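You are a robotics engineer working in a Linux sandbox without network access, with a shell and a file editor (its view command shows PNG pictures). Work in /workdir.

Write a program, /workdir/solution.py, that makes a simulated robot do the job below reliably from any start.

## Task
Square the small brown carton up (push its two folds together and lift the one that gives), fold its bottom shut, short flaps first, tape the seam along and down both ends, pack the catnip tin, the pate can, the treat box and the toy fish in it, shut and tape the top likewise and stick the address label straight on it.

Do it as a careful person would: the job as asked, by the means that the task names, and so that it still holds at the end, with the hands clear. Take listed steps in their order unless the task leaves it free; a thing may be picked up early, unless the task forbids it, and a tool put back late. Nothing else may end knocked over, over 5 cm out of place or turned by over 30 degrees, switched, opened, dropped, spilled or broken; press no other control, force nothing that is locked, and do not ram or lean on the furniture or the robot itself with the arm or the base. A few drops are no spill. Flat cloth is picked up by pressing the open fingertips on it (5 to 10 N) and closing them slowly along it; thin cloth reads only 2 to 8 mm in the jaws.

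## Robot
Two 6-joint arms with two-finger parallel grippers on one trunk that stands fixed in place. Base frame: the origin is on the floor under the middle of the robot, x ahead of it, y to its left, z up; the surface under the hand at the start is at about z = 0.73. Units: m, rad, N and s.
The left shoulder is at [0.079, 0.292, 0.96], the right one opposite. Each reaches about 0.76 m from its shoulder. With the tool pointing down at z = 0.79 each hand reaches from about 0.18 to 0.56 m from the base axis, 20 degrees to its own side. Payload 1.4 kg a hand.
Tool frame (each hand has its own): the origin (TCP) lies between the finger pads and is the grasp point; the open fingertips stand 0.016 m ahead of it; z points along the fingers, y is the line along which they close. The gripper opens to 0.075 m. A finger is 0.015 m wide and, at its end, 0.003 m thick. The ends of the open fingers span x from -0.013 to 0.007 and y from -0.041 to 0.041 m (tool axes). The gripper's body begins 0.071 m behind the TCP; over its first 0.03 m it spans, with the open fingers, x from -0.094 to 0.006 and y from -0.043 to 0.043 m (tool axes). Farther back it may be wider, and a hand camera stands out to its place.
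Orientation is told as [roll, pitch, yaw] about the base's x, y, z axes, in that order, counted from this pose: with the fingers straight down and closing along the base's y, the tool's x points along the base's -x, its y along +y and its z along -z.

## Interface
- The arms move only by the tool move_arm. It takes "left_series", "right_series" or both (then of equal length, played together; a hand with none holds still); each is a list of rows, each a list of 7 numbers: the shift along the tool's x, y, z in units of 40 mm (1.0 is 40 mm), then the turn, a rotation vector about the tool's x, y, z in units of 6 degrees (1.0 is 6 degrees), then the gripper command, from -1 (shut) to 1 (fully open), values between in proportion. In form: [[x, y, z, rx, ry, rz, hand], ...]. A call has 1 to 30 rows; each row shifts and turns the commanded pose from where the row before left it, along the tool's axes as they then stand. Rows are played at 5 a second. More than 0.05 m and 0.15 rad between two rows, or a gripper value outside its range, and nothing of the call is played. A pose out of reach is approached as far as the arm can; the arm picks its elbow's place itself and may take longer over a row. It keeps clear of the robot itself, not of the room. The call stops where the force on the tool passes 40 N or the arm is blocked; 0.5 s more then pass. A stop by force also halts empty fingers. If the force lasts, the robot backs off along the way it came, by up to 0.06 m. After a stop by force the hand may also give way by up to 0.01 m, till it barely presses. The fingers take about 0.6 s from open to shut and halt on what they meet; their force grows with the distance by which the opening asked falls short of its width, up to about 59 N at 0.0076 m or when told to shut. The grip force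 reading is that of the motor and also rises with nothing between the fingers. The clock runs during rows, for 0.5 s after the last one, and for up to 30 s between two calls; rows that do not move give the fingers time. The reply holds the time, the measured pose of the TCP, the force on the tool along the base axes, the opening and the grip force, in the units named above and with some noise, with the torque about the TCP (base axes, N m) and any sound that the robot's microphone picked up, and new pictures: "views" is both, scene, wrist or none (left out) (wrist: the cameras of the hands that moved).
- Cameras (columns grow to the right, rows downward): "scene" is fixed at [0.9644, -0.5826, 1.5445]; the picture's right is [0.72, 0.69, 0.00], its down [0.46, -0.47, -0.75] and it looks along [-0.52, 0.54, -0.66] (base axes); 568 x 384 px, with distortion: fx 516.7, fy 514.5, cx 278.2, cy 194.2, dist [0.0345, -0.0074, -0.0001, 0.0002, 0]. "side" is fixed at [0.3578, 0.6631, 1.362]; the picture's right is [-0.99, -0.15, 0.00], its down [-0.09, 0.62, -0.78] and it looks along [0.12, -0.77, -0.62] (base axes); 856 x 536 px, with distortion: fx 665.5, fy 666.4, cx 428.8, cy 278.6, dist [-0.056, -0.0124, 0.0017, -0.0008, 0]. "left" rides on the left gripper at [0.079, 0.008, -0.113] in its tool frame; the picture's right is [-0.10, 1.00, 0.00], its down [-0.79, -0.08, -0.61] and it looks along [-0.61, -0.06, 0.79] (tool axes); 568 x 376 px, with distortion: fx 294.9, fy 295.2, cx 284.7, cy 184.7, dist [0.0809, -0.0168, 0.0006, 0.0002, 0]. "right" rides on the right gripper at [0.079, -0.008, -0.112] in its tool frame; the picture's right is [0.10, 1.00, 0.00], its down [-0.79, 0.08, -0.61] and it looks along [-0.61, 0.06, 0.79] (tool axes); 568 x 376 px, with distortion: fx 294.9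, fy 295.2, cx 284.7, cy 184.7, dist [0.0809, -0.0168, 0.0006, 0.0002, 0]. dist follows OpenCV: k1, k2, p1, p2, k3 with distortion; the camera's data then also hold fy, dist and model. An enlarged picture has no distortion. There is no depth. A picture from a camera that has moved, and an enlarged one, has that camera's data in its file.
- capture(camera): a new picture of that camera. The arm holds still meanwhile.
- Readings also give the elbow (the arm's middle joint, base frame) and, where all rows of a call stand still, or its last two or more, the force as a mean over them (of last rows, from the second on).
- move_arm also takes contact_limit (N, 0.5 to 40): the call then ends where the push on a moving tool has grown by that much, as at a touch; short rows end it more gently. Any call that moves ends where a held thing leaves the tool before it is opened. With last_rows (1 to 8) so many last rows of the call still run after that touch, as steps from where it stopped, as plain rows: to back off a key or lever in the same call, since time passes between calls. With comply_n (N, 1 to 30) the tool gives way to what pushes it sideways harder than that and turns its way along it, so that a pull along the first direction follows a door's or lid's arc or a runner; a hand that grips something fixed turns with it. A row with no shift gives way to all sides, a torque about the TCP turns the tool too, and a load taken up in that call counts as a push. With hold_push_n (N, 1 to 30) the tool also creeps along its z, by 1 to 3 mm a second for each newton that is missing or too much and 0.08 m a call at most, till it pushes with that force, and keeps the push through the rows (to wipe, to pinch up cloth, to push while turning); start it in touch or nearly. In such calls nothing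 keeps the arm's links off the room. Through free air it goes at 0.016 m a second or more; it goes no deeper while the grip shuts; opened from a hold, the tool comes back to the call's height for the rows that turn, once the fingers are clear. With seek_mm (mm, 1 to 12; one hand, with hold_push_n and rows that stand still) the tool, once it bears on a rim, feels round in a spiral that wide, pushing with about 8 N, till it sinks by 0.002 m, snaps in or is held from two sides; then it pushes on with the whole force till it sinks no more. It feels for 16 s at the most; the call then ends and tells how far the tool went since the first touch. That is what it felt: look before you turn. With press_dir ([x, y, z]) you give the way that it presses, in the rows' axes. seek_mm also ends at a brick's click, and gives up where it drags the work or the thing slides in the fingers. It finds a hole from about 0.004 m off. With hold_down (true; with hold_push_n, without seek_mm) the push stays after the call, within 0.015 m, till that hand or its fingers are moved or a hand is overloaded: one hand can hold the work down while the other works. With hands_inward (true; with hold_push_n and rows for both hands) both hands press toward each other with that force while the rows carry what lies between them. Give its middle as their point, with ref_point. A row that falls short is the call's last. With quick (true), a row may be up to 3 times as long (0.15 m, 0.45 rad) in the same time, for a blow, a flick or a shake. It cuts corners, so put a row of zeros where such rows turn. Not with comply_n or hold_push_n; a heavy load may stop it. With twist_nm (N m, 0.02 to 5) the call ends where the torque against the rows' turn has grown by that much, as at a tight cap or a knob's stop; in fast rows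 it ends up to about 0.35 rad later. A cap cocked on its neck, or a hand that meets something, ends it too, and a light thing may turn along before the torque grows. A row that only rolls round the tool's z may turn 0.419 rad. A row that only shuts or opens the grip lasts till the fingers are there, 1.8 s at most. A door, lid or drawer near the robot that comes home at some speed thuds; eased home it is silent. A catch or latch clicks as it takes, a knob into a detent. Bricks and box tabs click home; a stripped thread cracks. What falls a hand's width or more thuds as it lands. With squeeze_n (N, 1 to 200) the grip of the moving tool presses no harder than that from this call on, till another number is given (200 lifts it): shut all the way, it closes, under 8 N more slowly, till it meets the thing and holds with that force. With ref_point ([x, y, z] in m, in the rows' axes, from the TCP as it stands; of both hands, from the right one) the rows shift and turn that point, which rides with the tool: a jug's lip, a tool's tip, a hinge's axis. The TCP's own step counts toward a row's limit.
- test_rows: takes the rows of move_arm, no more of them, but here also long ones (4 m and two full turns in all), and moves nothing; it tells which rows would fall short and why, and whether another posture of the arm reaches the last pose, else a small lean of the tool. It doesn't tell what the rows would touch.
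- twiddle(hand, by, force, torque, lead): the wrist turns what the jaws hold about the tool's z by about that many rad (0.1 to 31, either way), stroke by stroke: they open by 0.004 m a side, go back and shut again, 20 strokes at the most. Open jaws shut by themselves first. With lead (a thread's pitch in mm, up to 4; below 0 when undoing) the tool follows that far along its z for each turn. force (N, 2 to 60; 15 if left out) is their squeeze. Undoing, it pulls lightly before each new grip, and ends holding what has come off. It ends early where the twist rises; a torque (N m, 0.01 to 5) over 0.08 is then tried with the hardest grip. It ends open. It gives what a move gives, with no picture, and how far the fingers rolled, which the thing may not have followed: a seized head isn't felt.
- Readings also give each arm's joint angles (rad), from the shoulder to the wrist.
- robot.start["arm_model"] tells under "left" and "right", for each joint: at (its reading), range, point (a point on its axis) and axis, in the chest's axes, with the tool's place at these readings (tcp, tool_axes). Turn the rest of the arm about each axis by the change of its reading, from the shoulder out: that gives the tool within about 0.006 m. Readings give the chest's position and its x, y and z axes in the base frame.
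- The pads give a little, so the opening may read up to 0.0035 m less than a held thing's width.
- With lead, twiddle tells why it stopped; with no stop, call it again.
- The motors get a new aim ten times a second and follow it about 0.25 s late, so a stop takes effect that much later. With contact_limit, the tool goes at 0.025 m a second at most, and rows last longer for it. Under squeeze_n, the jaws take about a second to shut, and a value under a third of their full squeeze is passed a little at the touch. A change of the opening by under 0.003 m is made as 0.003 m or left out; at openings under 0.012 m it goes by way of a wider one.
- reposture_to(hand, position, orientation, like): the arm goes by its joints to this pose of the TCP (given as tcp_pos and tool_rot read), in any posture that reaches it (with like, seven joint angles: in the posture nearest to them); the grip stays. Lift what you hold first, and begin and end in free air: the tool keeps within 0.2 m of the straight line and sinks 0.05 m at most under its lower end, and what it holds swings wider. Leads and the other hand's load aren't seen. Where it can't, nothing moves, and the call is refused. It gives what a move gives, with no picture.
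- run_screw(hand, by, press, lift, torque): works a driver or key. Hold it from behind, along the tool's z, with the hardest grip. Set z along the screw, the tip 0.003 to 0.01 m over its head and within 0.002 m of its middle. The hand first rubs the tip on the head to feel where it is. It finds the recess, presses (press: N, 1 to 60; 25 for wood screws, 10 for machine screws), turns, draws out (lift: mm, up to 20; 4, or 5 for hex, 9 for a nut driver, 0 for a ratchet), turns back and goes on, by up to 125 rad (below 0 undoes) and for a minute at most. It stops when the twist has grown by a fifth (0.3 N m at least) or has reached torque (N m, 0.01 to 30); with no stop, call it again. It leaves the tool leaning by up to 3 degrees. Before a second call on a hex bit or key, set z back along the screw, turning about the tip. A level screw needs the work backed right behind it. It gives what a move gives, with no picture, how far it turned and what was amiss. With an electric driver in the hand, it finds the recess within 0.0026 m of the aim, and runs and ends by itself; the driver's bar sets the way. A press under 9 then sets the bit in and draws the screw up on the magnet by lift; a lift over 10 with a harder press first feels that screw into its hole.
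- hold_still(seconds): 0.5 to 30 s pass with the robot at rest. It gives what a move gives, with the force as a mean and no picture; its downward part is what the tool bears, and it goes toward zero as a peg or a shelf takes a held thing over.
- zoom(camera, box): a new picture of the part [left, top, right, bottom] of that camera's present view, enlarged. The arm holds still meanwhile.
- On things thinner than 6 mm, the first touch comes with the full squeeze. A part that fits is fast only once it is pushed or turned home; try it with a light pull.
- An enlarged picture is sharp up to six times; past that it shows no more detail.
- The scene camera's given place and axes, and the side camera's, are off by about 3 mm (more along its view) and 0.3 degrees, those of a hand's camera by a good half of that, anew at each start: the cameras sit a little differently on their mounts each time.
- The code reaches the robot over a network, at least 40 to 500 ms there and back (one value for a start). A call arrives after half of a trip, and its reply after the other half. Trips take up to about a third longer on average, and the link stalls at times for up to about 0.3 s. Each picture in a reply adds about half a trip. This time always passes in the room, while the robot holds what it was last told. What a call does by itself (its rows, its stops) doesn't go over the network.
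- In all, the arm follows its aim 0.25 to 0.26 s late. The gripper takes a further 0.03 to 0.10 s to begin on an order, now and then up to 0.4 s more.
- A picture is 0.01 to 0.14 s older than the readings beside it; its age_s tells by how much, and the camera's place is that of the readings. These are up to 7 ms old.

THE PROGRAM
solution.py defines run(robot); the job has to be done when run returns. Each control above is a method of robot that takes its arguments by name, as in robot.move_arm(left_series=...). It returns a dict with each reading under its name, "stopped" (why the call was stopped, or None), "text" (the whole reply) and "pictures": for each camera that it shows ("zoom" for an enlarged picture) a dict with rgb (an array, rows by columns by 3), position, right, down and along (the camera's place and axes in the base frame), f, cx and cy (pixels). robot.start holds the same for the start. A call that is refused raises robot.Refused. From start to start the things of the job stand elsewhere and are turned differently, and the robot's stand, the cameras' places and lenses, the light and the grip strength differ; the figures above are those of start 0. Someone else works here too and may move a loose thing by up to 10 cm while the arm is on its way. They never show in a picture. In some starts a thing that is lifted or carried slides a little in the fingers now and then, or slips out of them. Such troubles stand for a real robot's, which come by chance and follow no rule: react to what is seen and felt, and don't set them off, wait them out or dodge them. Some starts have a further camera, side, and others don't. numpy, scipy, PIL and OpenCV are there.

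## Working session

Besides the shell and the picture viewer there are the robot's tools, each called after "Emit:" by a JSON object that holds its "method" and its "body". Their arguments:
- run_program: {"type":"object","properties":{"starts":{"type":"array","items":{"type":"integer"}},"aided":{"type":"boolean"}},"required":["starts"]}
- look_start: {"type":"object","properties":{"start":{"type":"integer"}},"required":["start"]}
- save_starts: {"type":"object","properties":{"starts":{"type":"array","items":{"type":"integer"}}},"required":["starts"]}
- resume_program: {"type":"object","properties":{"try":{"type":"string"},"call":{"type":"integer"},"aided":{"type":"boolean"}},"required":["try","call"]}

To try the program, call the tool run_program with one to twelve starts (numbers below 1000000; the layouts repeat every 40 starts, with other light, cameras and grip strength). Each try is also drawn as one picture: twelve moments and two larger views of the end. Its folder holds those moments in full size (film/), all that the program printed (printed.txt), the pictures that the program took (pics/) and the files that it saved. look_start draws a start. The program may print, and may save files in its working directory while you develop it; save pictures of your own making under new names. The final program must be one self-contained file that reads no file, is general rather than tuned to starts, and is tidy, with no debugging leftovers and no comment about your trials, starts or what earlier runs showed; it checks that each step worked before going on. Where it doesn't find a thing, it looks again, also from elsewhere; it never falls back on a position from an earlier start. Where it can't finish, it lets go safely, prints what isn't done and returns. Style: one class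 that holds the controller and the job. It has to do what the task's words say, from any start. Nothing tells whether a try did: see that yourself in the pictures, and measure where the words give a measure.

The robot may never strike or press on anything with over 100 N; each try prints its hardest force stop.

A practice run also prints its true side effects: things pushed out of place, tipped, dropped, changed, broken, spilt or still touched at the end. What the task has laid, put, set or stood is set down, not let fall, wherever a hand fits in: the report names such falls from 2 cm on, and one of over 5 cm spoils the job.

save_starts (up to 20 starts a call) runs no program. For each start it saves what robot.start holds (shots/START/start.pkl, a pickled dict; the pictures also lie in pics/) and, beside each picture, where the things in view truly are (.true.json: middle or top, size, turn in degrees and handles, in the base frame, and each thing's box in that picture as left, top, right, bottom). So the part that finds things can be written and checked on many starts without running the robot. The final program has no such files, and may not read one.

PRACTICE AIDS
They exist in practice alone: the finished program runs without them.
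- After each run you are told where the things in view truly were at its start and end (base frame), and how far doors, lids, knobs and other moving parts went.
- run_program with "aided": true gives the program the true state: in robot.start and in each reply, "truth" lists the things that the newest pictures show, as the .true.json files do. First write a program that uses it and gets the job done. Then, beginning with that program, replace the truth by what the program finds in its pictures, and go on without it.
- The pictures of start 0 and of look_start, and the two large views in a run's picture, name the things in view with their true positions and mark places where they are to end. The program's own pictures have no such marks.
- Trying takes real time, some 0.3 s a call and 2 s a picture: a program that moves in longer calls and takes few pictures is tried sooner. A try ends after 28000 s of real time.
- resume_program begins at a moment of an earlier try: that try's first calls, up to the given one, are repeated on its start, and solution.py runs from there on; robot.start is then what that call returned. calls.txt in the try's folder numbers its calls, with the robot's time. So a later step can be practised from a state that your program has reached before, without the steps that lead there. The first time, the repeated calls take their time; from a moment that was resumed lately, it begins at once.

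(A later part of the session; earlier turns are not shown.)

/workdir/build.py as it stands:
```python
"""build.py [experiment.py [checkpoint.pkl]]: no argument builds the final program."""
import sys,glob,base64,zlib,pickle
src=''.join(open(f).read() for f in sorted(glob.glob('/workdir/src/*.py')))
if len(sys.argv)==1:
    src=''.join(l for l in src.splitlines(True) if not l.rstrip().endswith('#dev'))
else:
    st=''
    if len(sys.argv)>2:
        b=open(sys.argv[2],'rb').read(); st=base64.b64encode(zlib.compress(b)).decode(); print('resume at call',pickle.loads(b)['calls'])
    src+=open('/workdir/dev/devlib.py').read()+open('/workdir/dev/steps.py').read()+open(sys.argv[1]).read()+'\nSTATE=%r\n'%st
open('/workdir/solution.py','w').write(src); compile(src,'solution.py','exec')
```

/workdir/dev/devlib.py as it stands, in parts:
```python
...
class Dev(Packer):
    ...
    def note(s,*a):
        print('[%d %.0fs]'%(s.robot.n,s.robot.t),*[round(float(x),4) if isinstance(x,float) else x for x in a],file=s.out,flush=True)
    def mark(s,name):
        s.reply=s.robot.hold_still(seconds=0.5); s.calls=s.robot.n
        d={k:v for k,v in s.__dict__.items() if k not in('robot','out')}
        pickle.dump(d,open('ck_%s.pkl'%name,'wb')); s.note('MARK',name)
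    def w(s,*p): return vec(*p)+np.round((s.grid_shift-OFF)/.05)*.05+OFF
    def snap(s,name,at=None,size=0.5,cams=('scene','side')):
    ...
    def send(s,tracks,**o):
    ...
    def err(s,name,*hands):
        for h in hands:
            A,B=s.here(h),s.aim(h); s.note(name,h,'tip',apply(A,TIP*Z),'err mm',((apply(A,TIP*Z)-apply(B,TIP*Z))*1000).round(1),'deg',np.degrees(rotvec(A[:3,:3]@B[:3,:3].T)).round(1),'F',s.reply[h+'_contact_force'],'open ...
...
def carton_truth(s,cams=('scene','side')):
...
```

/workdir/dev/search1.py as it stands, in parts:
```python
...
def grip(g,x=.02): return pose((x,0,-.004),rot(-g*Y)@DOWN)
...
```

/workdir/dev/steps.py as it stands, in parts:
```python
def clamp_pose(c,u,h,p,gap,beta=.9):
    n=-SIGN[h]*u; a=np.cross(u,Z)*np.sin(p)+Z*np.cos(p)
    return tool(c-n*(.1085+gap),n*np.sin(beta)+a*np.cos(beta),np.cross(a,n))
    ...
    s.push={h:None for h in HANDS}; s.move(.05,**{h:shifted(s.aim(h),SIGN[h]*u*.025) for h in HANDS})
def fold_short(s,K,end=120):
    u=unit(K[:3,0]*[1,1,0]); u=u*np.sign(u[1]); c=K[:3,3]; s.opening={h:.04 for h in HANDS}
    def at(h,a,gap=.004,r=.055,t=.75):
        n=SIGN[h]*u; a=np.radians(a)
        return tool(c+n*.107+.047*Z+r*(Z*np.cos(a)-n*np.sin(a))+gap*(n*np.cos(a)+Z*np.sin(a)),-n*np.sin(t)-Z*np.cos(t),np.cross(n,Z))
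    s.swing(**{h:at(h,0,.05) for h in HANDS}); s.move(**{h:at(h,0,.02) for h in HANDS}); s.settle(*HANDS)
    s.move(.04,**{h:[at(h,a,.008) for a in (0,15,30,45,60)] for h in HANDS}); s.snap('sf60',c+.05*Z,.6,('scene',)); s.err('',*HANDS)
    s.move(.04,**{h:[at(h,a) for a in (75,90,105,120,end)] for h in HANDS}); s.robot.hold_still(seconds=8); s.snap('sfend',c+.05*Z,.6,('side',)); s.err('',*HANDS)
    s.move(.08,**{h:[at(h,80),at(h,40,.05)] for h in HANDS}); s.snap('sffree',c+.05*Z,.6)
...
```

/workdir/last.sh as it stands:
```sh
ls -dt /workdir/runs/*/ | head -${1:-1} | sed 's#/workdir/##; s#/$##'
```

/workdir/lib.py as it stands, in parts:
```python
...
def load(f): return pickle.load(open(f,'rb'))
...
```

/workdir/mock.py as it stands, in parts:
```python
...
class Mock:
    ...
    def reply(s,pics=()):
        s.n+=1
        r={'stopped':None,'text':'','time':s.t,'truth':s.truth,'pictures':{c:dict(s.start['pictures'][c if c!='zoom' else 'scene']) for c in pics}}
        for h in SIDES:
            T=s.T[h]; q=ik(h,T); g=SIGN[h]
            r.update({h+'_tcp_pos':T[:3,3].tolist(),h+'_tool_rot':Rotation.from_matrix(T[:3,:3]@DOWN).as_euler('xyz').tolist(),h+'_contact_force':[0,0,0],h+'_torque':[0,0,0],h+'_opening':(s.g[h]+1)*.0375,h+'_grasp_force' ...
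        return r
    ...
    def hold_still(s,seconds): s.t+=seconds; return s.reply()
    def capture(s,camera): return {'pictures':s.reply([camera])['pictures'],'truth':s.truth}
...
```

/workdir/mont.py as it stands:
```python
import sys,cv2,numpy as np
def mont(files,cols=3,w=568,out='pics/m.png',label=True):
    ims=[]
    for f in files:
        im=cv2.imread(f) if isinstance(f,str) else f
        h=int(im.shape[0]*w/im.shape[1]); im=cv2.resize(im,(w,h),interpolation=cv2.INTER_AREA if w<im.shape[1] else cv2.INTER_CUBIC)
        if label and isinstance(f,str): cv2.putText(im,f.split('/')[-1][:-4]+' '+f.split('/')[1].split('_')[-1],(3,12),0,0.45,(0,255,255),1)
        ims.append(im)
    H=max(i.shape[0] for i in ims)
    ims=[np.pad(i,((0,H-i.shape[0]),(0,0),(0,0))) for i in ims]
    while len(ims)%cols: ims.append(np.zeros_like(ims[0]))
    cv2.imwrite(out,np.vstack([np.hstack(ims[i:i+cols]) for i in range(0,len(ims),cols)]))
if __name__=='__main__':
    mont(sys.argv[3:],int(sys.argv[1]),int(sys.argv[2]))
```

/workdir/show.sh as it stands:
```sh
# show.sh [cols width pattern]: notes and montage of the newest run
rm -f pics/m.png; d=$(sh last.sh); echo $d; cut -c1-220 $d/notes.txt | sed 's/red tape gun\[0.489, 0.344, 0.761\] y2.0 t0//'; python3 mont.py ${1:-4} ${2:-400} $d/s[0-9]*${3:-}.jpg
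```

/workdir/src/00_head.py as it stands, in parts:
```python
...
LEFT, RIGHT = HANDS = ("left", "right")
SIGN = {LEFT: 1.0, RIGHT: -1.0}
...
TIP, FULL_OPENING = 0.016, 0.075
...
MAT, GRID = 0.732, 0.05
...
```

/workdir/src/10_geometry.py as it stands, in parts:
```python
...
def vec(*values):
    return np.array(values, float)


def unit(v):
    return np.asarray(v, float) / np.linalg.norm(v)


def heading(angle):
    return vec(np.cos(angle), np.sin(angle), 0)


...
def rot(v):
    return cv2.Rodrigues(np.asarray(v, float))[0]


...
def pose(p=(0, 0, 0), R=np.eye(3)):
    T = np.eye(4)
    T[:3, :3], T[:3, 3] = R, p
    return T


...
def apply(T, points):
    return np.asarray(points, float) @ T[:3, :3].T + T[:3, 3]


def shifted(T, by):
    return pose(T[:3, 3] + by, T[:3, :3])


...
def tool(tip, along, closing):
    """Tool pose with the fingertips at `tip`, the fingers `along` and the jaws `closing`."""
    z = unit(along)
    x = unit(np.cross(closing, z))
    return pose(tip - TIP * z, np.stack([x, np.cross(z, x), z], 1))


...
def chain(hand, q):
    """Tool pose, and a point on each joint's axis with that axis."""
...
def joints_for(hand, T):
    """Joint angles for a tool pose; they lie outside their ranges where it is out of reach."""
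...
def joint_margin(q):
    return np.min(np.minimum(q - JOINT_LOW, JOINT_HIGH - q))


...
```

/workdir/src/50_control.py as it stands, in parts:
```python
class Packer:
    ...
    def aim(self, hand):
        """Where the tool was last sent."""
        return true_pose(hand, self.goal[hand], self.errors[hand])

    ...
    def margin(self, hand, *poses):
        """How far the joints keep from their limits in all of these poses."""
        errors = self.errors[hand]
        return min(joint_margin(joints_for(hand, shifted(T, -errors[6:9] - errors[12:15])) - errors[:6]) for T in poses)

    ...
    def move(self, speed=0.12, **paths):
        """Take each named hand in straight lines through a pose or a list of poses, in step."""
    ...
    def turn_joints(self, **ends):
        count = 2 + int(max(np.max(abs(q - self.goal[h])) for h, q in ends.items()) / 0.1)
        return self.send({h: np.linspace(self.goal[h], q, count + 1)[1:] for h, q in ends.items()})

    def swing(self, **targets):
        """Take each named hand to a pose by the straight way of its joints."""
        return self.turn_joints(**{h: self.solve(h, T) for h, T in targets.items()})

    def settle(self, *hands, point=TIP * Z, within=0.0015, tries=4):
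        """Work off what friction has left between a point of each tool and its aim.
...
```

View /workdir/start0/pics/000_scene.png

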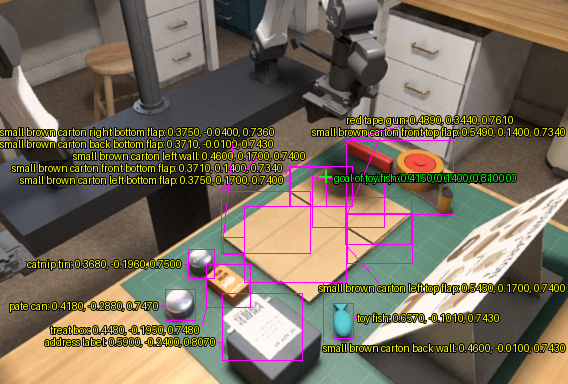

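View /workdir/start0/pics/000_side.png

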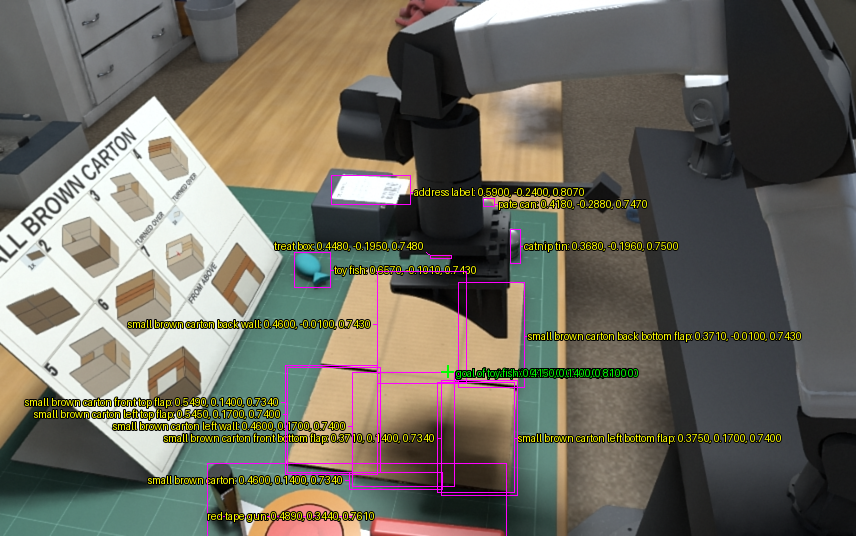

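```bash
cd /workdir && cat runs/032_start0/notes.txt; cat runs/031_start0/notes.txt; python3 -c "
import json
for t in json.load(open('shots/0/pics/000_side.true.json')) if True else []:
    print(t)
" 2>&1 | cut -c1-420 | head -40; ls shots/0 shots/0/pics; cat lib.py geo.py
```

```text
[161 286s] 0.9 150 0 0 [[0, 0, -2.6, -2.1], [0, 0, 1.9, 0.8]] 87.0
[171 294s] 0.9 150 0 0.02 [[0, 0, -1.8, -2.5], [0, 0, 1.0, 1.5]] 87.1
[181 303s] 1.3 150 0 0.05 [[14, 12, -2.4, -2.8], [1, 0, 1.6, 3.4]] 88.1
[191 314s] 0.9 112 0 0.05 [[12, 15, -3.5, -2.5], [0, 0, 2.4, 2.5]] 89.5
[201 323s] 0.9 130 0 0.075 [[0, 0, -1.1, -2.0], [0, 0, 1.8, 2.4]] 88.9
[211 334s] 0.9 150 90 0 [[0, 17, -1.9, -1.4], [0, 0, 1.9, 1.9]] 82.2
[221 343s] 0.9 180 90 0 [[0, 18, -1.3, -1.5], [-1, 1, 2.3, 0.6]] 77.4
[231 353s] 0.9 180 180 0.05 [[0, 39, -1.7, -1.6], [0, 25, 2.6, 1.9]] 72.4
[241 361s] 0.9 180 180 0 [[0, 48, -0.6, -0.6], [0, 30, 1.9, 1.6]] 71.5
[167 291s] 0.9 125 1 [[31, 33], [29, 30], [36, 38], [27, 28], [7, 11]] 89.1
[182 301s] 0.9 125 1 [[31, 35], [31, 31], [36, 39], [28, 30], [7, 10]] 89.1
[197 312s] 0.9 125 -1 [[31, 35], [28, 29], [31, 34], [31, 33], [7, 8]] 89.4
[212 323s] 1.15 150 1 [[32, 33], [33, 32], [35, 33], [29, 31], [10, 11]] 87.4
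[227 334s] 0.65 150 1 [[32, 31], [31, 30], [37, 38], [28, 30], [11, 9]] 86.6
[242 346s] 0.9 180 1 [[29, 29], [30, 23], [47, -10], [40, -15], [23, -29]] 57.6
[244 348s] MARK lab
time_s
things
shots/0:
pics
start.pkl

shots/0/pics:
000_left.json
000_left.png
000_left.true.json
000_right.json
000_right.png
000_right.true.json
000_scene.json
000_scene.png
000_scene.true.json
000_side.json
000_side.png
000_side.true.json
import glob,pickle
exec(''.join(open(f).read() for f in sorted(glob.glob('/workdir/src/*.py'))))
from mont import mont
np.set_printoptions(precision=3,suppress=True,linewidth=220)
def load(f): return pickle.load(open(f,'rb'))
def plane_view(p,origin,u,v,size,res,tick=0.01):
    """picture of the plane origin+a*u+b*v (a right, b up), with tick marks"""
    a=np.arange(size[0],size[1],res); b=np.arange(size[3],size[2],-res)
    P=vec(*origin)+a[None,:,None]*vec(*u)+b[:,None,None]*vec(*v); uv=project(p,P).astype(np.float32)
    im=cv2.remap(p['rgb'][:,:,::-1].copy(),uv[...,0],uv[...,1],cv2.INTER_CUBIC)
    if tick:
        for i in np.arange(np.ceil(size[0]/tick),size[1]/tick):
            for j in np.arange(np.ceil(size[2]/tick),size[3]/tick):
                c=(int(round((i*tick-size[0])/res)),int(round((size[3]-j*tick)/res))); cv2.circle(im,c,1 if (i%5 or j%5) else 3,(255,0,0),-1)
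                if i%5==0 and j%5==0: cv2.putText(im,'%d,%d'%(round(i*tick*1000),round(j*tick*1000)),(c[0]+3,c[1]-3),0,.4,(255,255,255),1)
    return im
def loadpng(f):
    import json
    p=json.load(open(f[:-4]+'.json')); p['rgb']=cv2.imread(f)[:,:,::-1].copy(); p['pose']=stated_pose(p); return p
import json,glob,pickle,numpy as np,cv2
def loadpic(png):
    d=json.load(open(png[:-4]+'.json')); d['rgb']=cv2.imread(png)[:,:,::-1].copy()
    for k in ('position','right','down','along'): d[k]=np.array(d[k])
    return d
def project(p,P):
    R=np.array([p['right'],p['down'],p['along']]); X=(np.asarray(P,float)-p['position'])@R.T
    z=np.maximum(X[...,2],1e-3); x=X[...,0]/z; y=X[...,1]/z
    k=p.get('dist'); r2=x*x+y*y
    if k is not None:
        r2c=np.minimum(r2,2.0); g=1+k[0]*r2c+k[1]*r2c**2
        x,y=x*g+2*k[2]*x*y+k[3]*(r2+2*x*x), y*g+k[2]*(r2+2*y*y)+2*k[3]*x*y
    return np.stack([p['f']*x+p['cx'],p.get('fy',p['f'])*y+p['cy']],-1)
def ortho(p,z=0.732,x=(0.15,0.95),y=(-0.5,0.65),res=0.002):
    xs=np.arange(x[1],x[0],-res); ys=np.arange(y[1],y[0],-res)
    X,Y=np.meshgrid(xs,ys,indexing='ij'); uv=project(p,np.stack([X,Y,X*0+z],-1)).astype(np.float32)
    return cv2.remap(p['rgb'][:,:,::-1].copy(),uv[...,0],uv[...,1],cv2.INTER_LINEAR)
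def truth(s):
    T={}
    for f in glob.glob(f'shots/{s}/pics/*.true.json'):
        for t in json.load(open(f))['things']: T[t['name']]=t
    return T
def start(s): return pickle.load(open(f'shots/{s}/start.pkl','rb'))
```

```bash
cd /workdir && cat runs/025_start0/notes.txt; python3 -c "
import json
for t in json.load(open('shots/0/pics/000_side.true.json'))['things']:
    if 'flap' in t['name'] and ('left b' in t['name'] or 'back b' in t['name']) or 'flap' not in t['name']: print(t)
" | cut -c1-520
cat > /tmp/f.py <<'E'
from lib import *
# horizontal tool, closing vertical, roof height
for h in HANDS:
  for hd in (0,15,30,45):
    print(h,'heading',-SIGN[h]*hd)
    for y in (-.1,0,.1,.2):
        row=''
        for x in (.25,.3,.35,.4,.45,.5):
            row+='  '+'/'.join('%5.2f'%joint_margin(joints_for(h,tool(vec(x,y,.887),heading(-SIGN[h]*np.radians(hd)),sg*Z))) for sg in (1,-1))
        print('  y',y,row)
  break
E
cp /tmp/f.py f_.py; python3 f_.py
```

```text
[112 179s] 0 133.8 133.8 76.4 [0.428, -0.022, 0.734]
[124 194s] 3 133.8 133.9 87.7 [0.425, -0.018, 0.734]
[136 217s] 10 119.7 119.7 87.7 [0.423, 0.022, 0.734]
[148 254s] 25 106.9 106.9 87.7 [0.422, 0.046, 0.734]
[150 275s] 87.7
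[152 277s] MARK squared
{'name': 'small brown carton', 'centre': [0.46, 0.14, 0.734], 'size': [0.21, 0.101, 0.004], 'yaw': -90.0, 'tilt': 0, 'foot_top_z': [0.732, 0.735], 'box': [349, 472, 442, 489]}
{'name': 'catnip tin', 'centre': [0.368, -0.196, 0.75], 'size': [0.048, 0.047, 0.036], 'yaw': 91.0, 'tilt': 0, 'foot_top_z': [0.732, 0.768], 'box': [510, 229, 520, 263]}
{'name': 'small brown carton inside', 'top': [0.415, 0.14, 0.81], 'size': [0.198, 0.138], 'yaw': -90.0}
{'name': 'pate can', 'centre': [0.418, -0.288, 0.747], 'size': [0.053, 0.052, 0.03], 'yaw': -147.0, 'tilt': 0, 'foot_top_z': [0.732, 0.762], 'box': [483, 198, 494, 206]}
{'name': 'treat box', 'centre': [0.448, -0.195, 0.748], 'size': [0.045, 0.075, 0.032], 'yaw': -87.0, 'tilt': 0, 'foot_top_z': [0.732, 0.764], 'box': [430, 255, 451, 258]}
{'name': 'toy fish', 'centre': [0.657, -0.101, 0.743], 'size': [0.074, 0.034, 0.022], 'yaw': -46.0, 'tilt': 0, 'foot_top_z': [0.732, 0.754], 'box': [294, 252, 330, 287]}
{'name': 'address label', 'centre': [0.59, -0.24, 0.807], 'size': [0.076, 0.114, 0.0], 'yaw': -90.0, 'tilt': 0, 'foot_top_z': [0.806, 0.808], 'box': [331, 175, 410, 204]}
{'name': 'small brown carton left bottom flap', 'centre': [0.375, 0.17, 0.74], 'handles': [[0.345, 0.146, 0.741]], 'moves': 'turns', 'axis': [0.0, -1.0, 0.03], 'pivot': [0.413, 0.17, 0.74], 'now': 0.0, 'shut_open': [90.0, 0.0], 'box': [437, 382, 514, 492]}
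{'name': 'small brown carton left wall', 'centre': [0.46, 0.17, 0.74], 'moves': 'turns', 'axis': [-1.0, 0.0, 0.0], 'pivot': [0.46, 0.095, 0.741], 'now': 2.0, 'shut_open': [90.0, 0.0], 'box': [352, 372, 454, 486]}
{'name': 'small brown carton back bottom flap', 'centre': [0.371, -0.01, 0.743], 'handles': [[0.341, -0.044, 0.743]], 'moves': 'turns', 'axis': [0.0, -1.0, 0.0], 'pivot': [0.409, -0.01, 0.743], 'now': 0.0, 'shut_open': [90.0, 0.0], 'box': [458, 282, 524, 387]}
{'name': 'small brown carton back wall', 'centre': [0.46, -0.01, 0.743], 'moves': 'turns', 'axis': [-1.0, 0.0, 0.0], 'pivot': [0.46, -0.115, 0.741], 'now': 178.0, 'shut_open': [90.0, 0.0], 'box': [377, 271, 466, 383]}
{'name': 'red tape gun', 'centre': [0.489, 0.344, 0.761], 'size': [0.307, 0.125, 0.058], 'yaw': 2.0, 'tilt': 0, 'foot_top_z': [0.732, 0.79], 'handles': [[0.396, 0.323, 0.761]], 'box': [207, 463, 506, 570]}
left heading -0.0
  y -0.1   -0.02/-0.03   0.09/-0.02   0.20/ 0.02   0.30/ 0.08   0.40/ 0.15   0.48/ 0.24
  y 0   -0.08/-0.41  -0.06/-0.39  -0.02/-0.32   0.04/-0.23   0.12/-0.13   0.21/-0.01
  y 0.1   -0.47/-1.08  -0.44/-0.98  -0.37/-0.79  -0.27/-0.59  -0.16/-0.40  -0.04/-0.23
  y 0.2   -1.21/-2.41  -1.09/-2.70  -0.87/-1.49  -0.64/-0.97  -0.43/-0.63  -0.25/-0.38
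left heading -15.0
  y -0.1    0.09/-0.19   0.11/-0.16   0.14/-0.11   0.19/-0.03   0.25/ 0.06   0.34/ 0.16
  y 0   -0.25/-0.65  -0.23/-0.58  -0.19/-0.47  -0.12/-0.34  -0.03/-0.20   0.07/-0.07
  y 0.1   -0.75/-1.60  -0.71/-1.33  -0.60/-0.98  -0.45/-0.68  -0.31/-0.44  -0.16/-0.25
  y 0.2   -1.85/-2.13  -1.67/-2.64  -1.26/-1.44  -0.87/-0.90  -0.58/-0.57  -0.35/-0.33
left heading -30.0
  y -0.1   -0.07/-0.33  -0.05/-0.27  -0.01/-0.19   0.05/-0.09   0.13/ 0.02   0.22/ 0.13
  y 0   -0.46/-0.87  -0.42/-0.72  -0.35/-0.54  -0.26/-0.37  -0.14/-0.21  -0.03/-0.06
  y 0.1   -1.18/-2.82  -1.06/-1.43  -0.84/-0.96  -0.61/-0.62  -0.41/-0.38  -0.24/-0.19
  y 0.2   -2.32/-2.46  -2.64/-1.68  -1.51/-1.08  -0.98/-0.68  -0.63/-0.42  -0.38/-0.21
left heading -45.0
  y -0.1   -0.22/-0.41  -0.19/-0.32  -0.13/-0.21  -0.05/-0.09   0.04/ 0.04   0.15/ 0.17
  y 0   -0.69/-0.97  -0.61/-0.72  -0.49/-0.50  -0.35/-0.31  -0.21/-0.15  -0.07/ 0.01
  y 0.1   -1.70/-1.78  -1.38/-1.17  -0.99/-0.75  -0.68/-0.47  -0.44/-0.25  -0.24/-0.07
  y 0.2   -2.16/-1.65  -2.69/-1.10  -1.38/-0.71  -0.87/-0.45  -0.54/-0.24  -0.31/-0.06
```

```bash
cd /workdir && rm f_.py
cat >> dev/steps.py <<'E'
def pad_pose(p,n,t,up=Z):
    y=n*np.cos(t)+up*np.sin(t)
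    return tool(p+.0375*y,n*np.sin(t)-up*np.cos(t),y*np.sign(n[1]))@pose((.002,0,0))
E
cat > dev/e15.py <<'E'
def experiment(s):
    s.watch=('',); D=np.radians; s.push={h:None for h in HANDS}
    for t,d,f in ((.6,.02,3),(.4,.012,3),(.6,.02,5),(.8,.025,4)):
        K,th=s.carton_truth(('scene',))
        if MOCK: K=pose(s.w(.422,.044,.81),K[:3,:3]); th=1.57
        u=unit(K[:3,0]*[1,1,0]); c=K[:3,3]+(.0785-d)*Z-.06*np.cos(th)*u; s.opening={h:.075 for h in HANDS}
        G={h:pad_pose(c+SIGN[h]*u*.1095,-SIGN[h]*u,t) for h in HANDS}
        s.swing(**{h:shifted(G[h],SIGN[h]*u*.03+.04*Z) for h in HANDS})
        s.move(**{h:shifted(G[h],SIGN[h]*u*.012) for h in HANDS})
        s.move(.03,**G); s.push={h:(-SIGN[h]*u*f,vec(0,SIGN[h]*.0375,TIP)) for h in HANDS}; s.send({h:[s.goal[h]]*2 for h in HANDS}); O=[]
        for z,a in ((.02,0),(0,0)):
            M=pose(c+z*Z)@pose(-c); s.move(.04,**{h:M@G[h] for h in HANDS}); K2,th=s.carton_truth(('scene',))
            O.append([int(1000*(apply(K2,(SIGN[h]*.10675,0,0))-K[:3,3])[2]) for h in HANDS]+[s.reply[h+'_contact_force'][1] for h in HANDS])
            if z and f==3: s.snap('lift',c,.6,('scene',))
        s.note(t,d,f,O,np.degrees(th)); s.push={h:None for h in HANDS}; s.move(.05,**{h:shifted(s.aim(h),SIGN[h]*u*.03+.015*Z) for h in HANDS})
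E
python3 build.py dev/e15.py runs/025_start0/ck_squared.pkl && python3 mock.py
```

```text
resume at call 152
mock ok 43 calls 36 s
```

Emit:
{"method": "resume_program", "body": {"try": "025_start0", "call": 152, "aided": true}}

```text
start 0: the program ran to its end; ended at 312 s after 43 calls; force stops 0; side effects: none; picture: runs/033_start0/film.png
truly, at the start (base frame, m): small brown carton middle [0.46, 0.14, 0.734], turned -90.0 degrees; catnip tin middle [0.368, -0.196, 0.75], turned 91.0 degrees; small brown carton inside top [0.415, 0.14, 0.81], turned -90.0 degrees; pate can middle [0.418, -0.288, 0.747], turned -147.0 degrees; treat box middle [0.448, -0.195, 0.748], turned -87.0 degrees; toy fish middle [0.657, -0.101, 0.743], turned -46.0 degrees; address label middle [0.59, -0.24, 0.807], turned -90.0 degrees; small brown carton left bottom flap middle [0.375, 0.17, 0.74], turned to 0.0 degrees (shut 90.0, open 0.0); small brown carton front bottom flap middle [0.371, 0.14, 0.734], turned to 0.0 degrees (shut 90.0, open 0.0); small brown carton left wall middle [0.46, 0.17, 0.74], turned to 2.0 degrees (shut 90.0, open 0.0); small brown carton back bottom flap middle [0.371, -0.01, 0.743], turned to 0.0 degrees (shut 90.0, open 0.0); small brown carton left top flap middle [0.545, 0.17, 0.74], turned to 0.0 degrees (shut 90.0, open 0.0); small brown carton front top flap middle [0.549, 0.14, 0.734], turned to 0.0 degrees (shut 90.0, open 0.0); small brown carton back wall middle [0.46, -0.01, 0.743], turned to 178.0 degrees (shut 90.0, open 0.0); small brown carton right bottom flap middle [0.375, -0.04, 0.736], turned to -0.0 degrees (shut 90.0, open 0.0); red tape gun middle [0.489, 0.344, 0.761], turned 2.0 degrees
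truly, at the end (base frame, m): small brown carton middle [0.417, 0.054, 0.734], turned -91.0 degrees; catnip tin middle [0.327, -0.403, 0.748], turned 91.0 degrees; pate can middle [0.32, -0.488, 0.745], turned -148.0 degrees; treat box middle [0.423, -0.421, 0.746], turned -87.0 degrees; toy fish middle [0.657, -0.101, 0.743], turned -46.0 degrees; address label middle [0.59, -0.24, 0.807], turned -90.0 degrees; small brown carton left wall middle [0.42, 0.155, 0.811], turned to 85.5 degrees (shut 90.0, open 0.0); small brown carton right wall middle [0.415, -0.059, 0.81], turned to 85.5 degrees (shut 90.0, open 0.0); small brown carton back wall middle [0.417, 0.042, 0.887], turned to 94.5 degrees (shut 90.0, open 0.0); small brown carton left bottom flap middle [0.335, 0.157, 0.811], turned to -0.0 degrees (shut 90.0, open 0.0); small brown carton left top flap middle [0.505, 0.153, 0.811], turned to -0.0 degrees (shut 90.0, open 0.0); small brown carton right bottom flap middle [0.33, -0.057, 0.81], turned to 0.0 degrees (shut 90.0, open 0.0); small brown carton right top flap middle [0.5, -0.061, 0.81], turned to 0.0 degrees (shut 90.0, open 0.0); small brown carton back bottom flap middle [0.328, 0.044, 0.887], turned to 0.0 degrees (shut 90.0, open 0.0); small brown carton back top flap middle [0.506, 0.04, 0.887], turned to 0.1 degrees (shut 90.0, open 0.0); small brown carton front bottom flap middle [0.329, 0.056, 0.734], turned to 0.1 degrees (shut 90.0, open 0.0)
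truly, parts that move: small brown carton left bottom flap turns from 90 (shut) to 0 (open) degrees: 0 at the start, 0 to 0 on the way, -0 at the end; small brown carton front bottom flap turns from 90 (shut) to 0 (open) degrees: 0 at the start, 0 to 0.1 on the way, 0.1 at the end; small brown carton left wall turns from 90 (shut) to 0 (open) degrees: 2 at the start, 2 to 87.8 on the way, 85.5 at the end; small brown carton back bottom flap turns from 90 (shut) to 0 (open) degrees: 0 at the start, 0 to 0 on the way, 0 at the end; small brown carton left top flap turns from 90 (shut) to 0 (open) degrees: 0 at the start, 0 to 0 on the way, -0 at the end; small brown carton front top flap turns from 90 (shut) to 0 (open) degrees: 0 at the start, 0 to 0.6 on the way, 0.6 at the end; small brown carton back wall turns from 90 (shut) to 0 (open) degrees: 178 at the start, 92.2 to 178 on the way, 94.5 at the end; small brown carton right bottom flap turns from 90 (shut) to 0 (open) degrees: -0 at the start, -0 to -0 on the way, 0 at the end
```

```bash
cd /workdir && sh show.sh 2 560
```

```text
runs/033_start0
[161 283s] SNAP lift [0.423, 0.047, 0.751] y-90.0 t0 bb=0 bt=0 bw=92 fb=0 lb=-0 lt=-0 lw=88 rb=0 rt=0 rw=88
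[163 284s] 0.6 0.02 3 [[17, 16, 3.0, -3.7], [2, 0, 3.9, -2.9]] 87.6
[172 292s] SNAP lift [0.421, 0.047, 0.749] y-90.0 t1 bb=0 bt=0 bw=93 fb=0 lb=-0 lt=-0 lw=87 rb=0 rt=0 rw=87
[174 293s] 0.4 0.012 3 [[14, 16, 0.9, -3.3], [0, 0, 2.5, -2.6]] 87.0
[184 302s] 0.6 0.02 5 [[17, 16, 5.2, -4.6], [1, 0, 4.4, -5.0]] 86.0
[194 310s] 0.8 0.025 4 [[18, 18, 2.8, -2.8], [0, 0, 3.9, -3.9]] 85.5
```

View /workdir/pics/m.png

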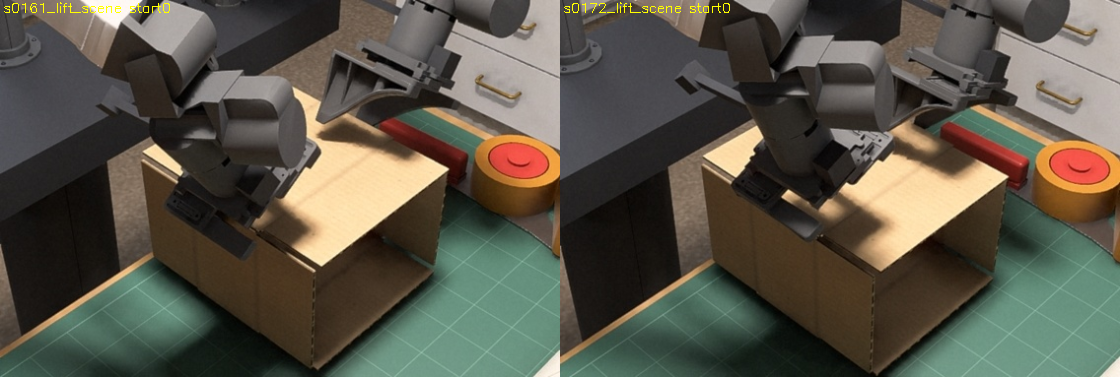

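```bash
cd /workdir
python3 - <<'E'
import re
t=open('dev/steps.py').read()
i=t.index('def clamp_pose'); j=t.index('def fold_short')
t=t[:i]+t[j:]
t+='''
def stand_up(s,K,to,lean=.7):
    a=unit(K[:3,2]*[1,1,0]); a=a*np.sign(a[0]); u=np.cross(Z,a); c=K[:3,3]
    f0=np.r_[(c+.1267*a)[:2],MAT]; f1=np.r_[(to-.0785*a)[:2],MAT]
    def at(ph,sg,side,back=0):
        t=min(1,ph/1.2); foot=f0+t*(f1-f0)+.012*np.sin(np.pi*t)*Z
        H=foot+rot(u*ph)@(-.1774*a+.1553*Z)+side*u; d=rot(u*np.clip(ph+.3,lean,1.55))@-a
        return tool(H+(.04+back)*d,-d,sg*np.cross(u,d))
    PH=np.linspace(0,np.pi/2,10)
    m,h,sg,side=max((round(s.margin(h,at(0,sg,side,.08),at(np.pi/2,sg,side,.05),*[at(p,sg,side) for p in PH]),2),h,sg,side) for h in HANDS for sg in (1,-1) for side in (0,))
    s.note('stand_up',m,h,sg,side)
    if MOCK: print(m,h,sg)
    s.opening[h]=.06; G=at(0,sg,side)
    s.swing(**{h:shifted(at(0,sg,side,.08),-.02*Z)}); s.move(.08,**{h:shifted(G,-.025*Z-.008*a)}); s.snap('pinch0',c+.05*Z,.6,('side',))
    s.opening[h]=.01; s.move(.05,**{h:G}); s.grip(25,**{h:0}); s.snap('pinch',c+.05*Z,.6,('side',))
    s.move(.08,**{h:[at(p,sg,side) for p in PH[1:6]]}); s.snap('mid',c+.05*Z,.6,('scene',))
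    s.move(.08,**{h:[at(p,sg,side) for p in PH[6:8]]}); s.snap('mid',c+.05*Z,.6,('scene',))
    s.move(.05,**{h:[at(p,sg,side) for p in PH[8:]]}); s.snap('up',c+.05*Z,.6,('scene',)); s.err('up',h)
    s.grip(**{h:.03}); s.move(**{h:at(np.pi/2,sg,side,.05)})
def park(s,*hands):
    s.turn_joints(**{h:vec(.35*SIGN[h],.1,1.5,1.2,0,0) for h in hands})
'''
open('dev/steps.py','w').write(t)
E
cat > dev/e16.py <<'E'
def experiment(s):
    s.watch=('',); D=np.radians; s.push={h:None for h in HANDS}
    park(s,*HANDS)
    K,th=s.carton_truth(('scene',))
    if MOCK: K=pose(s.w(.422,.044,.81),K[:3,:3]); th=1.57
    stand_up(s,K,s.w(.42,.044,0)); park(s,*HANDS); s.snap('stood',(.42,.04,.85),.6,('scene',)); s.mark('stood')
E
python3 build.py dev/e16.py runs/025_start0/ck_squared.pkl && python3 mock.py; python3 -c "
from lib import *
print(chain(LEFT,vec(.35,.1,1.5,1.2,0,0))[0])"
```

```text
resume at call 152
-0.73 left -1
mock ok 21 calls 29 s
[[-0.885 -0.343  0.315  0.372]
 [-0.323  0.939  0.115  0.414]
 [-0.335  0.    -0.942  1.034]
 [ 0.     0.     0.     1.   ]]
```

```bash
cd /workdir && python3 - <<'E'
t=open('dev/devlib.py').read()
t=t.replace("""        if MOCK:
            W={}
""","""        if MOCK:
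            W={}
            for h in tracks:
                q=min(tracks[h],key=joint_margin)
                if joint_margin(q)<0: print('  RANGE: call',s.robot.n+1,h,q.round(2))
""")
open('dev/devlib.py','w').write(t)
E
cat > f_.py <<'E'
from lib import *
print('start: tip z .91, rows y, cols x=.3 .35 .4 .45; sg +/-')
for p in (130,145,160):
  for y in (-.1,0,.1):
    d=vec(np.sin(np.radians(p)),0,np.cos(np.radians(p)))
    print(p,y,'  '.join('/'.join('%5.2f'%joint_margin(joints_for(LEFT,tool(vec(x,y,.91),d,sg*np.cross(Y,d)))) for sg in (1,-1)) for x in (.25,.3,.35,.4,.45)))
print('end: z .95/1.0')
for p in (150,165,178):
  for z in (.95,1.0):
    d=vec(np.sin(np.radians(p)),0,np.cos(np.radians(p)))
    print(p,z,'  '.join('/'.join('%5.2f'%joint_margin(joints_for(LEFT,tool(vec(x,0,z),d,sg*np.cross(Y,d)))) for sg in (1,-1)) for x in (.35,.4,.45,.5,.55)))
E
python3 f_.py
```

```text
start: tip z .91, rows y, cols x=.3 .35 .4 .45; sg +/-
130 -0.1 -0.88/ 0.57  -0.68/ 0.69  -0.51/ 0.72  -0.37/ 0.76  -0.26/ 0.79
130 0 -0.79/ 0.67  -0.54/ 0.70  -0.35/ 0.75  -0.21/ 0.81  -0.10/ 0.86
130 0.1 -0.63/ 0.68  -0.31/ 0.69  -0.11/ 0.73   0.01/ 0.82   0.10/ 0.94
145 -0.1 -0.81/ 0.44  -0.66/ 0.49  -0.53/ 0.51  -0.41/ 0.49  -0.32/ 0.25
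145 0 -0.70/ 0.68  -0.52/ 0.76  -0.37/ 0.81  -0.25/ 0.83  -0.15/ 0.82
145 0.1 -0.50/ 0.80  -0.28/ 0.86  -0.12/ 0.94  -0.02/ 1.03   0.06/ 1.04
160 -0.1 -0.73/ 0.28  -0.60/ 0.26  -0.49/ 0.18  -0.40/-0.46  -0.32/-0.81
160 0 -0.60/ 0.54  -0.46/ 0.55  -0.33/ 0.54  -0.23/ 0.51  -0.15/ 0.43
160 0.1 -0.38/ 0.65  -0.21/ 0.69  -0.09/ 0.71  -0.01/ 0.70   0.06/ 0.66
end: z .95/1.0
150 0.95 -0.36/ 0.57  -0.25/ 0.58  -0.16/ 0.54  -0.09/ 0.45  -0.03/-0.40
150 1.0 -0.36/ 0.37  -0.25/ 0.37  -0.16/ 0.32  -0.09/ 0.02  -0.03/-0.75
165 0.95 -0.32/ 0.30  -0.22/ 0.23  -0.15/ 0.05  -0.08/-0.71  -0.55/-1.06
165 1.0 -0.32/ 0.07  -0.22/-0.06  -0.15/-0.62  -0.30/-0.96  -0.85/-1.24
178 0.95 -0.25/ 0.02  -0.18/-0.38  -0.11/-0.81  -0.68/-1.13  -1.08/-1.41
178 1.0 -0.25/-0.45  -0.18/-0.74  -0.60/-1.04  -0.95/-1.31  -1.27/-1.55
```

```bash
cd /workdir && python3 - <<'E'
t=open('dev/steps.py').read()
t=t.replace("np.clip(ph+.3,lean,1.55))@-a\n        return tool(H+(.04+back)*d,-d,sg*np.cross(u,d))","np.clip(ph+.3,lean,1.35))@-a; z=unit(-d+sg*.45*u)\n        return tool(H+.04*d-back*z,z,sg*np.cross(u,d))")
t=t.replace("for side in (0,))","for side in (-.02*sg,))")
open('dev/steps.py','w').write(t)
E
python3 build.py dev/e16.py runs/025_start0/ck_squared.pkl && python3 mock.py
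```

```text
resume at call 152
-0.03 left -1
mock ok 21 calls 27 s
```

```bash
cd /workdir && sed -i 's/s.w(.42,.044,0)/s.w(.41,.03,0)/' dev/e16.py && python3 build.py dev/e16.py runs/025_start0/ck_squared.pkl && python3 mock.py
```

```text
resume at call 152
-0.03 left -1
mock ok 21 calls 27 s
```

Emit:
{"method": "resume_program", "body": {"try": "025_start0", "call": 152, "aided": true}}

```text
start 0: the program ran to its end; ended at 305 s after 21 calls; force stops 0; side effects: none; picture: runs/034_start0/film.png
truly, at the start (base frame, m): small brown carton middle [0.46, 0.14, 0.734], turned -90.0 degrees; catnip tin middle [0.368, -0.196, 0.75], turned 91.0 degrees; small brown carton inside top [0.415, 0.14, 0.81], turned -90.0 degrees; pate can middle [0.418, -0.288, 0.747], turned -147.0 degrees; treat box middle [0.448, -0.195, 0.748], turned -87.0 degrees; toy fish middle [0.657, -0.101, 0.743], turned -46.0 degrees; address label middle [0.59, -0.24, 0.807], turned -90.0 degrees; small brown carton left bottom flap middle [0.375, 0.17, 0.74], turned to 0.0 degrees (shut 90.0, open 0.0); small brown carton front bottom flap middle [0.371, 0.14, 0.734], turned to 0.0 degrees (shut 90.0, open 0.0); small brown carton left wall middle [0.46, 0.17, 0.74], turned to 2.0 degrees (shut 90.0, open 0.0); small brown carton back bottom flap middle [0.371, -0.01, 0.743], turned to 0.0 degrees (shut 90.0, open 0.0); small brown carton left top flap middle [0.545, 0.17, 0.74], turned to 0.0 degrees (shut 90.0, open 0.0); small brown carton front top flap middle [0.549, 0.14, 0.734], turned to 0.0 degrees (shut 90.0, open 0.0); small brown carton back wall middle [0.46, -0.01, 0.743], turned to 178.0 degrees (shut 90.0, open 0.0); small brown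 carton right bottom flap middle [0.375, -0.04, 0.736], turned to -0.0 degrees (shut 90.0, open 0.0); red tape gun middle [0.489, 0.344, 0.761], turned 2.0 degrees
truly, at the end (base frame, m): small brown carton middle [0.336, 0.054, 0.858], turned -87.0 degrees; catnip tin middle [0.327, -0.403, 0.748], turned 91.0 degrees; small brown carton inside top [0.413, 0.059, 0.903], turned -87.0 degrees; pate can middle [0.32, -0.488, 0.745], turned -148.0 degrees; treat box middle [0.423, -0.421, 0.746], turned -87.0 degrees; toy fish middle [0.657, -0.101, 0.743], turned -46.0 degrees; address label middle [0.59, -0.24, 0.807], turned -90.0 degrees; small brown carton left bottom flap middle [0.406, 0.149, 0.943], turned to -0.1 degrees (shut 90.0, open 0.0); red tape gun middle [0.489, 0.344, 0.761], turned 2.0 degrees; small brown carton left wall middle [0.406, 0.149, 0.858], turned to 77.0 degrees (shut 90.0, open 0.0); small brown carton front bottom flap middle [0.336, 0.054, 0.947], turned to 0.2 degrees (shut 90.0, open 0.0); small brown carton left top flap middle [0.406, 0.149, 0.774], turned to 0.1 degrees (shut 90.0, open 0.0); small brown carton right bottom flap middle [0.418, -0.064, 0.943], turned to 0.0 degrees (shut 90.0, open 0.0); small brown carton back bottom flap middle [0.487, 0.03, 0.947], turned to 1.3 degrees (shut 90.0, open 0.0); small brown carton right wall middle [0.418, -0.065, 0.858], turned to 77.0 degrees (shut 90.0, open 0.0); label feeder middle [0.616, -0.24, 0.769], turned -90.0 degrees
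truly, parts that move: small brown carton left bottom flap turns from 90 (shut) to 0 (open) degrees: 0 at the start, -0.1 to 0.2 on the way, -0.1 at the end; small brown carton front bottom flap turns from 90 (shut) to 0 (open) degrees: 0 at the start, 0 to 0.2 on the way, 0.2 at the end; small brown carton left wall turns from 90 (shut) to 0 (open) degrees: 2 at the start, 2 to 87.7 on the way, 77 at the end; small brown carton back bottom flap turns from 90 (shut) to 0 (open) degrees: 0 at the start, -25.4 to 9.4 on the way, 1.3 at the end; small brown carton left top flap turns from 90 (shut) to 0 (open) degrees: 0 at the start, 0 to 0.1 on the way, 0.1 at the end; small brown carton front top flap turns from 90 (shut) to 0 (open) degrees: 0 at the start, 0 to 0 on the way, 0 at the end; small brown carton back wall turns from 90 (shut) to 0 (open) degrees: 178 at the start, 92.3 to 178 on the way, 103 at the end; small brown carton right bottom flap turns from 90 (shut) to 0 (open) degrees: -0 at the start, -0 to -0 on the way, 0 at the end
```

```bash
cd /workdir && sh show.sh 3 480
```

```text
runs/034_start0
[154 280s] stand_up -0.05 left -1 0.02
[158 286s] SNAP pinch0 [0.422, 0.046, 0.734] y-90.0 t0 bb=0 bt=0 bw=92 fb=0 lb=-0 lt=-0 lw=88 rb=0 rt=0 rw=88
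[161 289s] SNAP pinch [0.417, 0.052, 0.747] y-90.0 t9 bb=-25 bt=0 bw=98 fb=0 lb=-0 lt=0 lw=82 rb=0 rw=82
[164 292s] SNAP mid [0.304, 0.054, 0.84] y-89.0 t57 bb=-10 bt=0 bw=98 fb=0 lb=-0 lt=0 lw=82 rb=0 rw=82
[166 294s] SNAP mid [0.307, 0.054, 0.847] y-89.0 t69 bb=-6 bt=0 bw=103 fb=0 lb=-0 lt=0 lw=77 rb=0 rw=77
[168 297s] SNAP up [0.347, 0.055, 0.858] y-88.0 t87 bb=9 bt=0 bw=103 fb=0 lb=0 lt=0 lw=77 rb=0 rw=77
[168 297s] up left tip [0.477 0.045 0.966] err mm [ 5.3 -1.4 17.7] deg [-1.5 -1.8  0.8] F [-2.5, 1.0, 5.4] open 0.0031
[172 304s] SNAP stood [0.336, 0.054, 0.858] y-87.0 t90 bb=1 fb=0 lb=-0 lt=0 lw=77 rb=0 rw=77
[173 305s] MARK stood
```

View /workdir/pics/m.png

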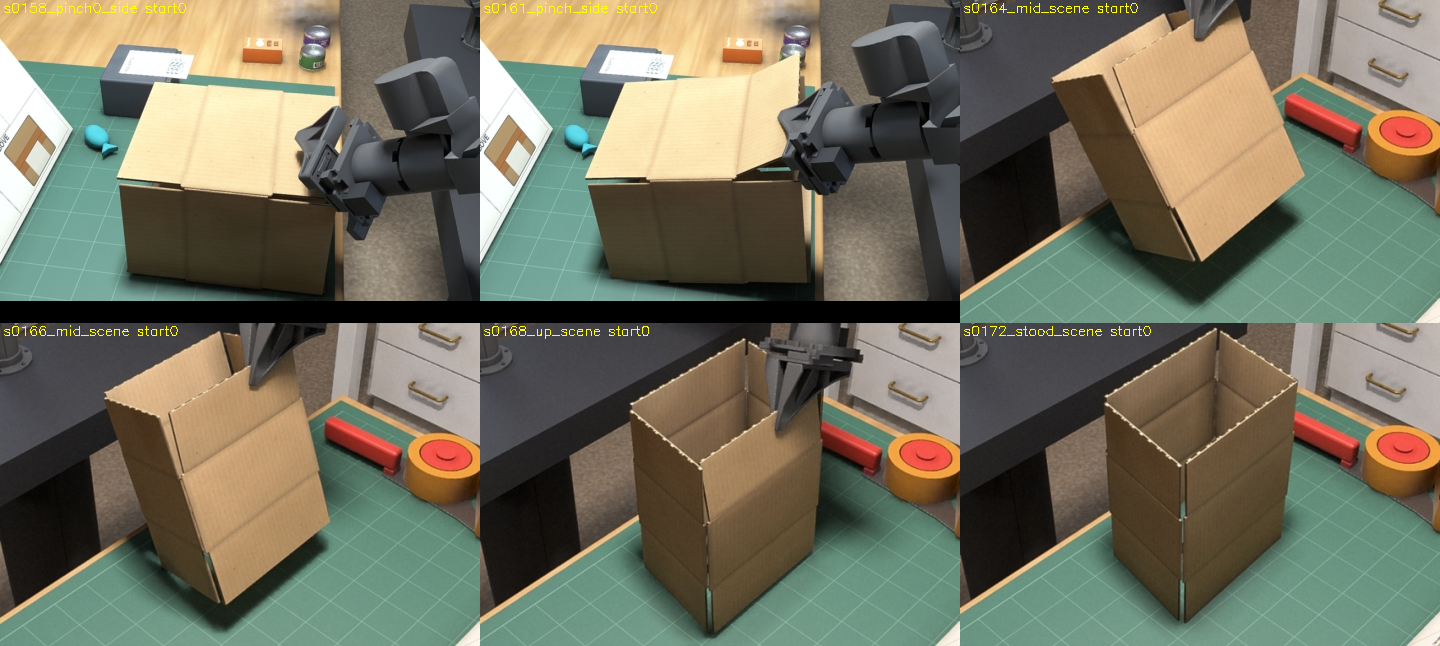

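```bash
cd /workdir
cat > dev/e17.py <<'E'
def experiment(s):
    s.watch=('',); D=np.radians
    K,th=s.carton_truth()
    if MOCK: K=pose(s.w(.412,.042,.858),K[:3,:3]); th=1.57
    u=unit(K[:3,0]*[1,1,0]); u=u*np.sign(u[1]); c=K[:3,3]; s.opening={h:.03 for h in HANDS}
    def at(h,a,gap=.004,r=.055,t=.75):
        n=SIGN[h]*u; a=np.radians(a); z=unit(-n*np.sin(t)-Z*np.cos(t)+.25*X)
        return tool(c+n*.107+.047*Z+r*(Z*np.cos(a)-n*np.sin(a))+gap*(n*np.cos(a)+Z*np.sin(a)),z,u)
    s.opening={h:0 for h in HANDS}
    def tell(n): s.robot.capture(camera='scene'); s.robot.capture(camera='side'); s.tell(n); s.note([s.reply[h+'_contact_force'] for h in HANDS])
    s.swing(**{h:at(h,0,.05) for h in HANDS}); s.move(**{h:at(h,0,.02) for h in HANDS}); s.settle(*HANDS)
    lo=0
    for end,hold in ((45,0),(90,0),(90,6),(120,0),(120,6),(120,25)):
        s.move(.06,**{h:[at(h,a) for a in np.linspace(lo,end,6)] for h in HANDS}); tell('in %d'%end)
        if hold: s.robot.hold_still(seconds=hold)
        if hold==6: s.snap('in',c+.05*Z,.5,('scene',))
        s.move(.06,**{h:[at(h,a) for a in np.linspace(end,-5,6)] for h in HANDS}); tell('out %d %d'%(end,hold))
    s.snap('out',c+.05*Z,.5,('scene',)); s.robot.hold_still(seconds=25); tell('later'); s.mark('short')
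E
python3 build.py dev/e17.py runs/034_start0/ck_stood.pkl && python3 mock.py
```

```text
resume at call 173
mock ok 50 calls 99 s
```

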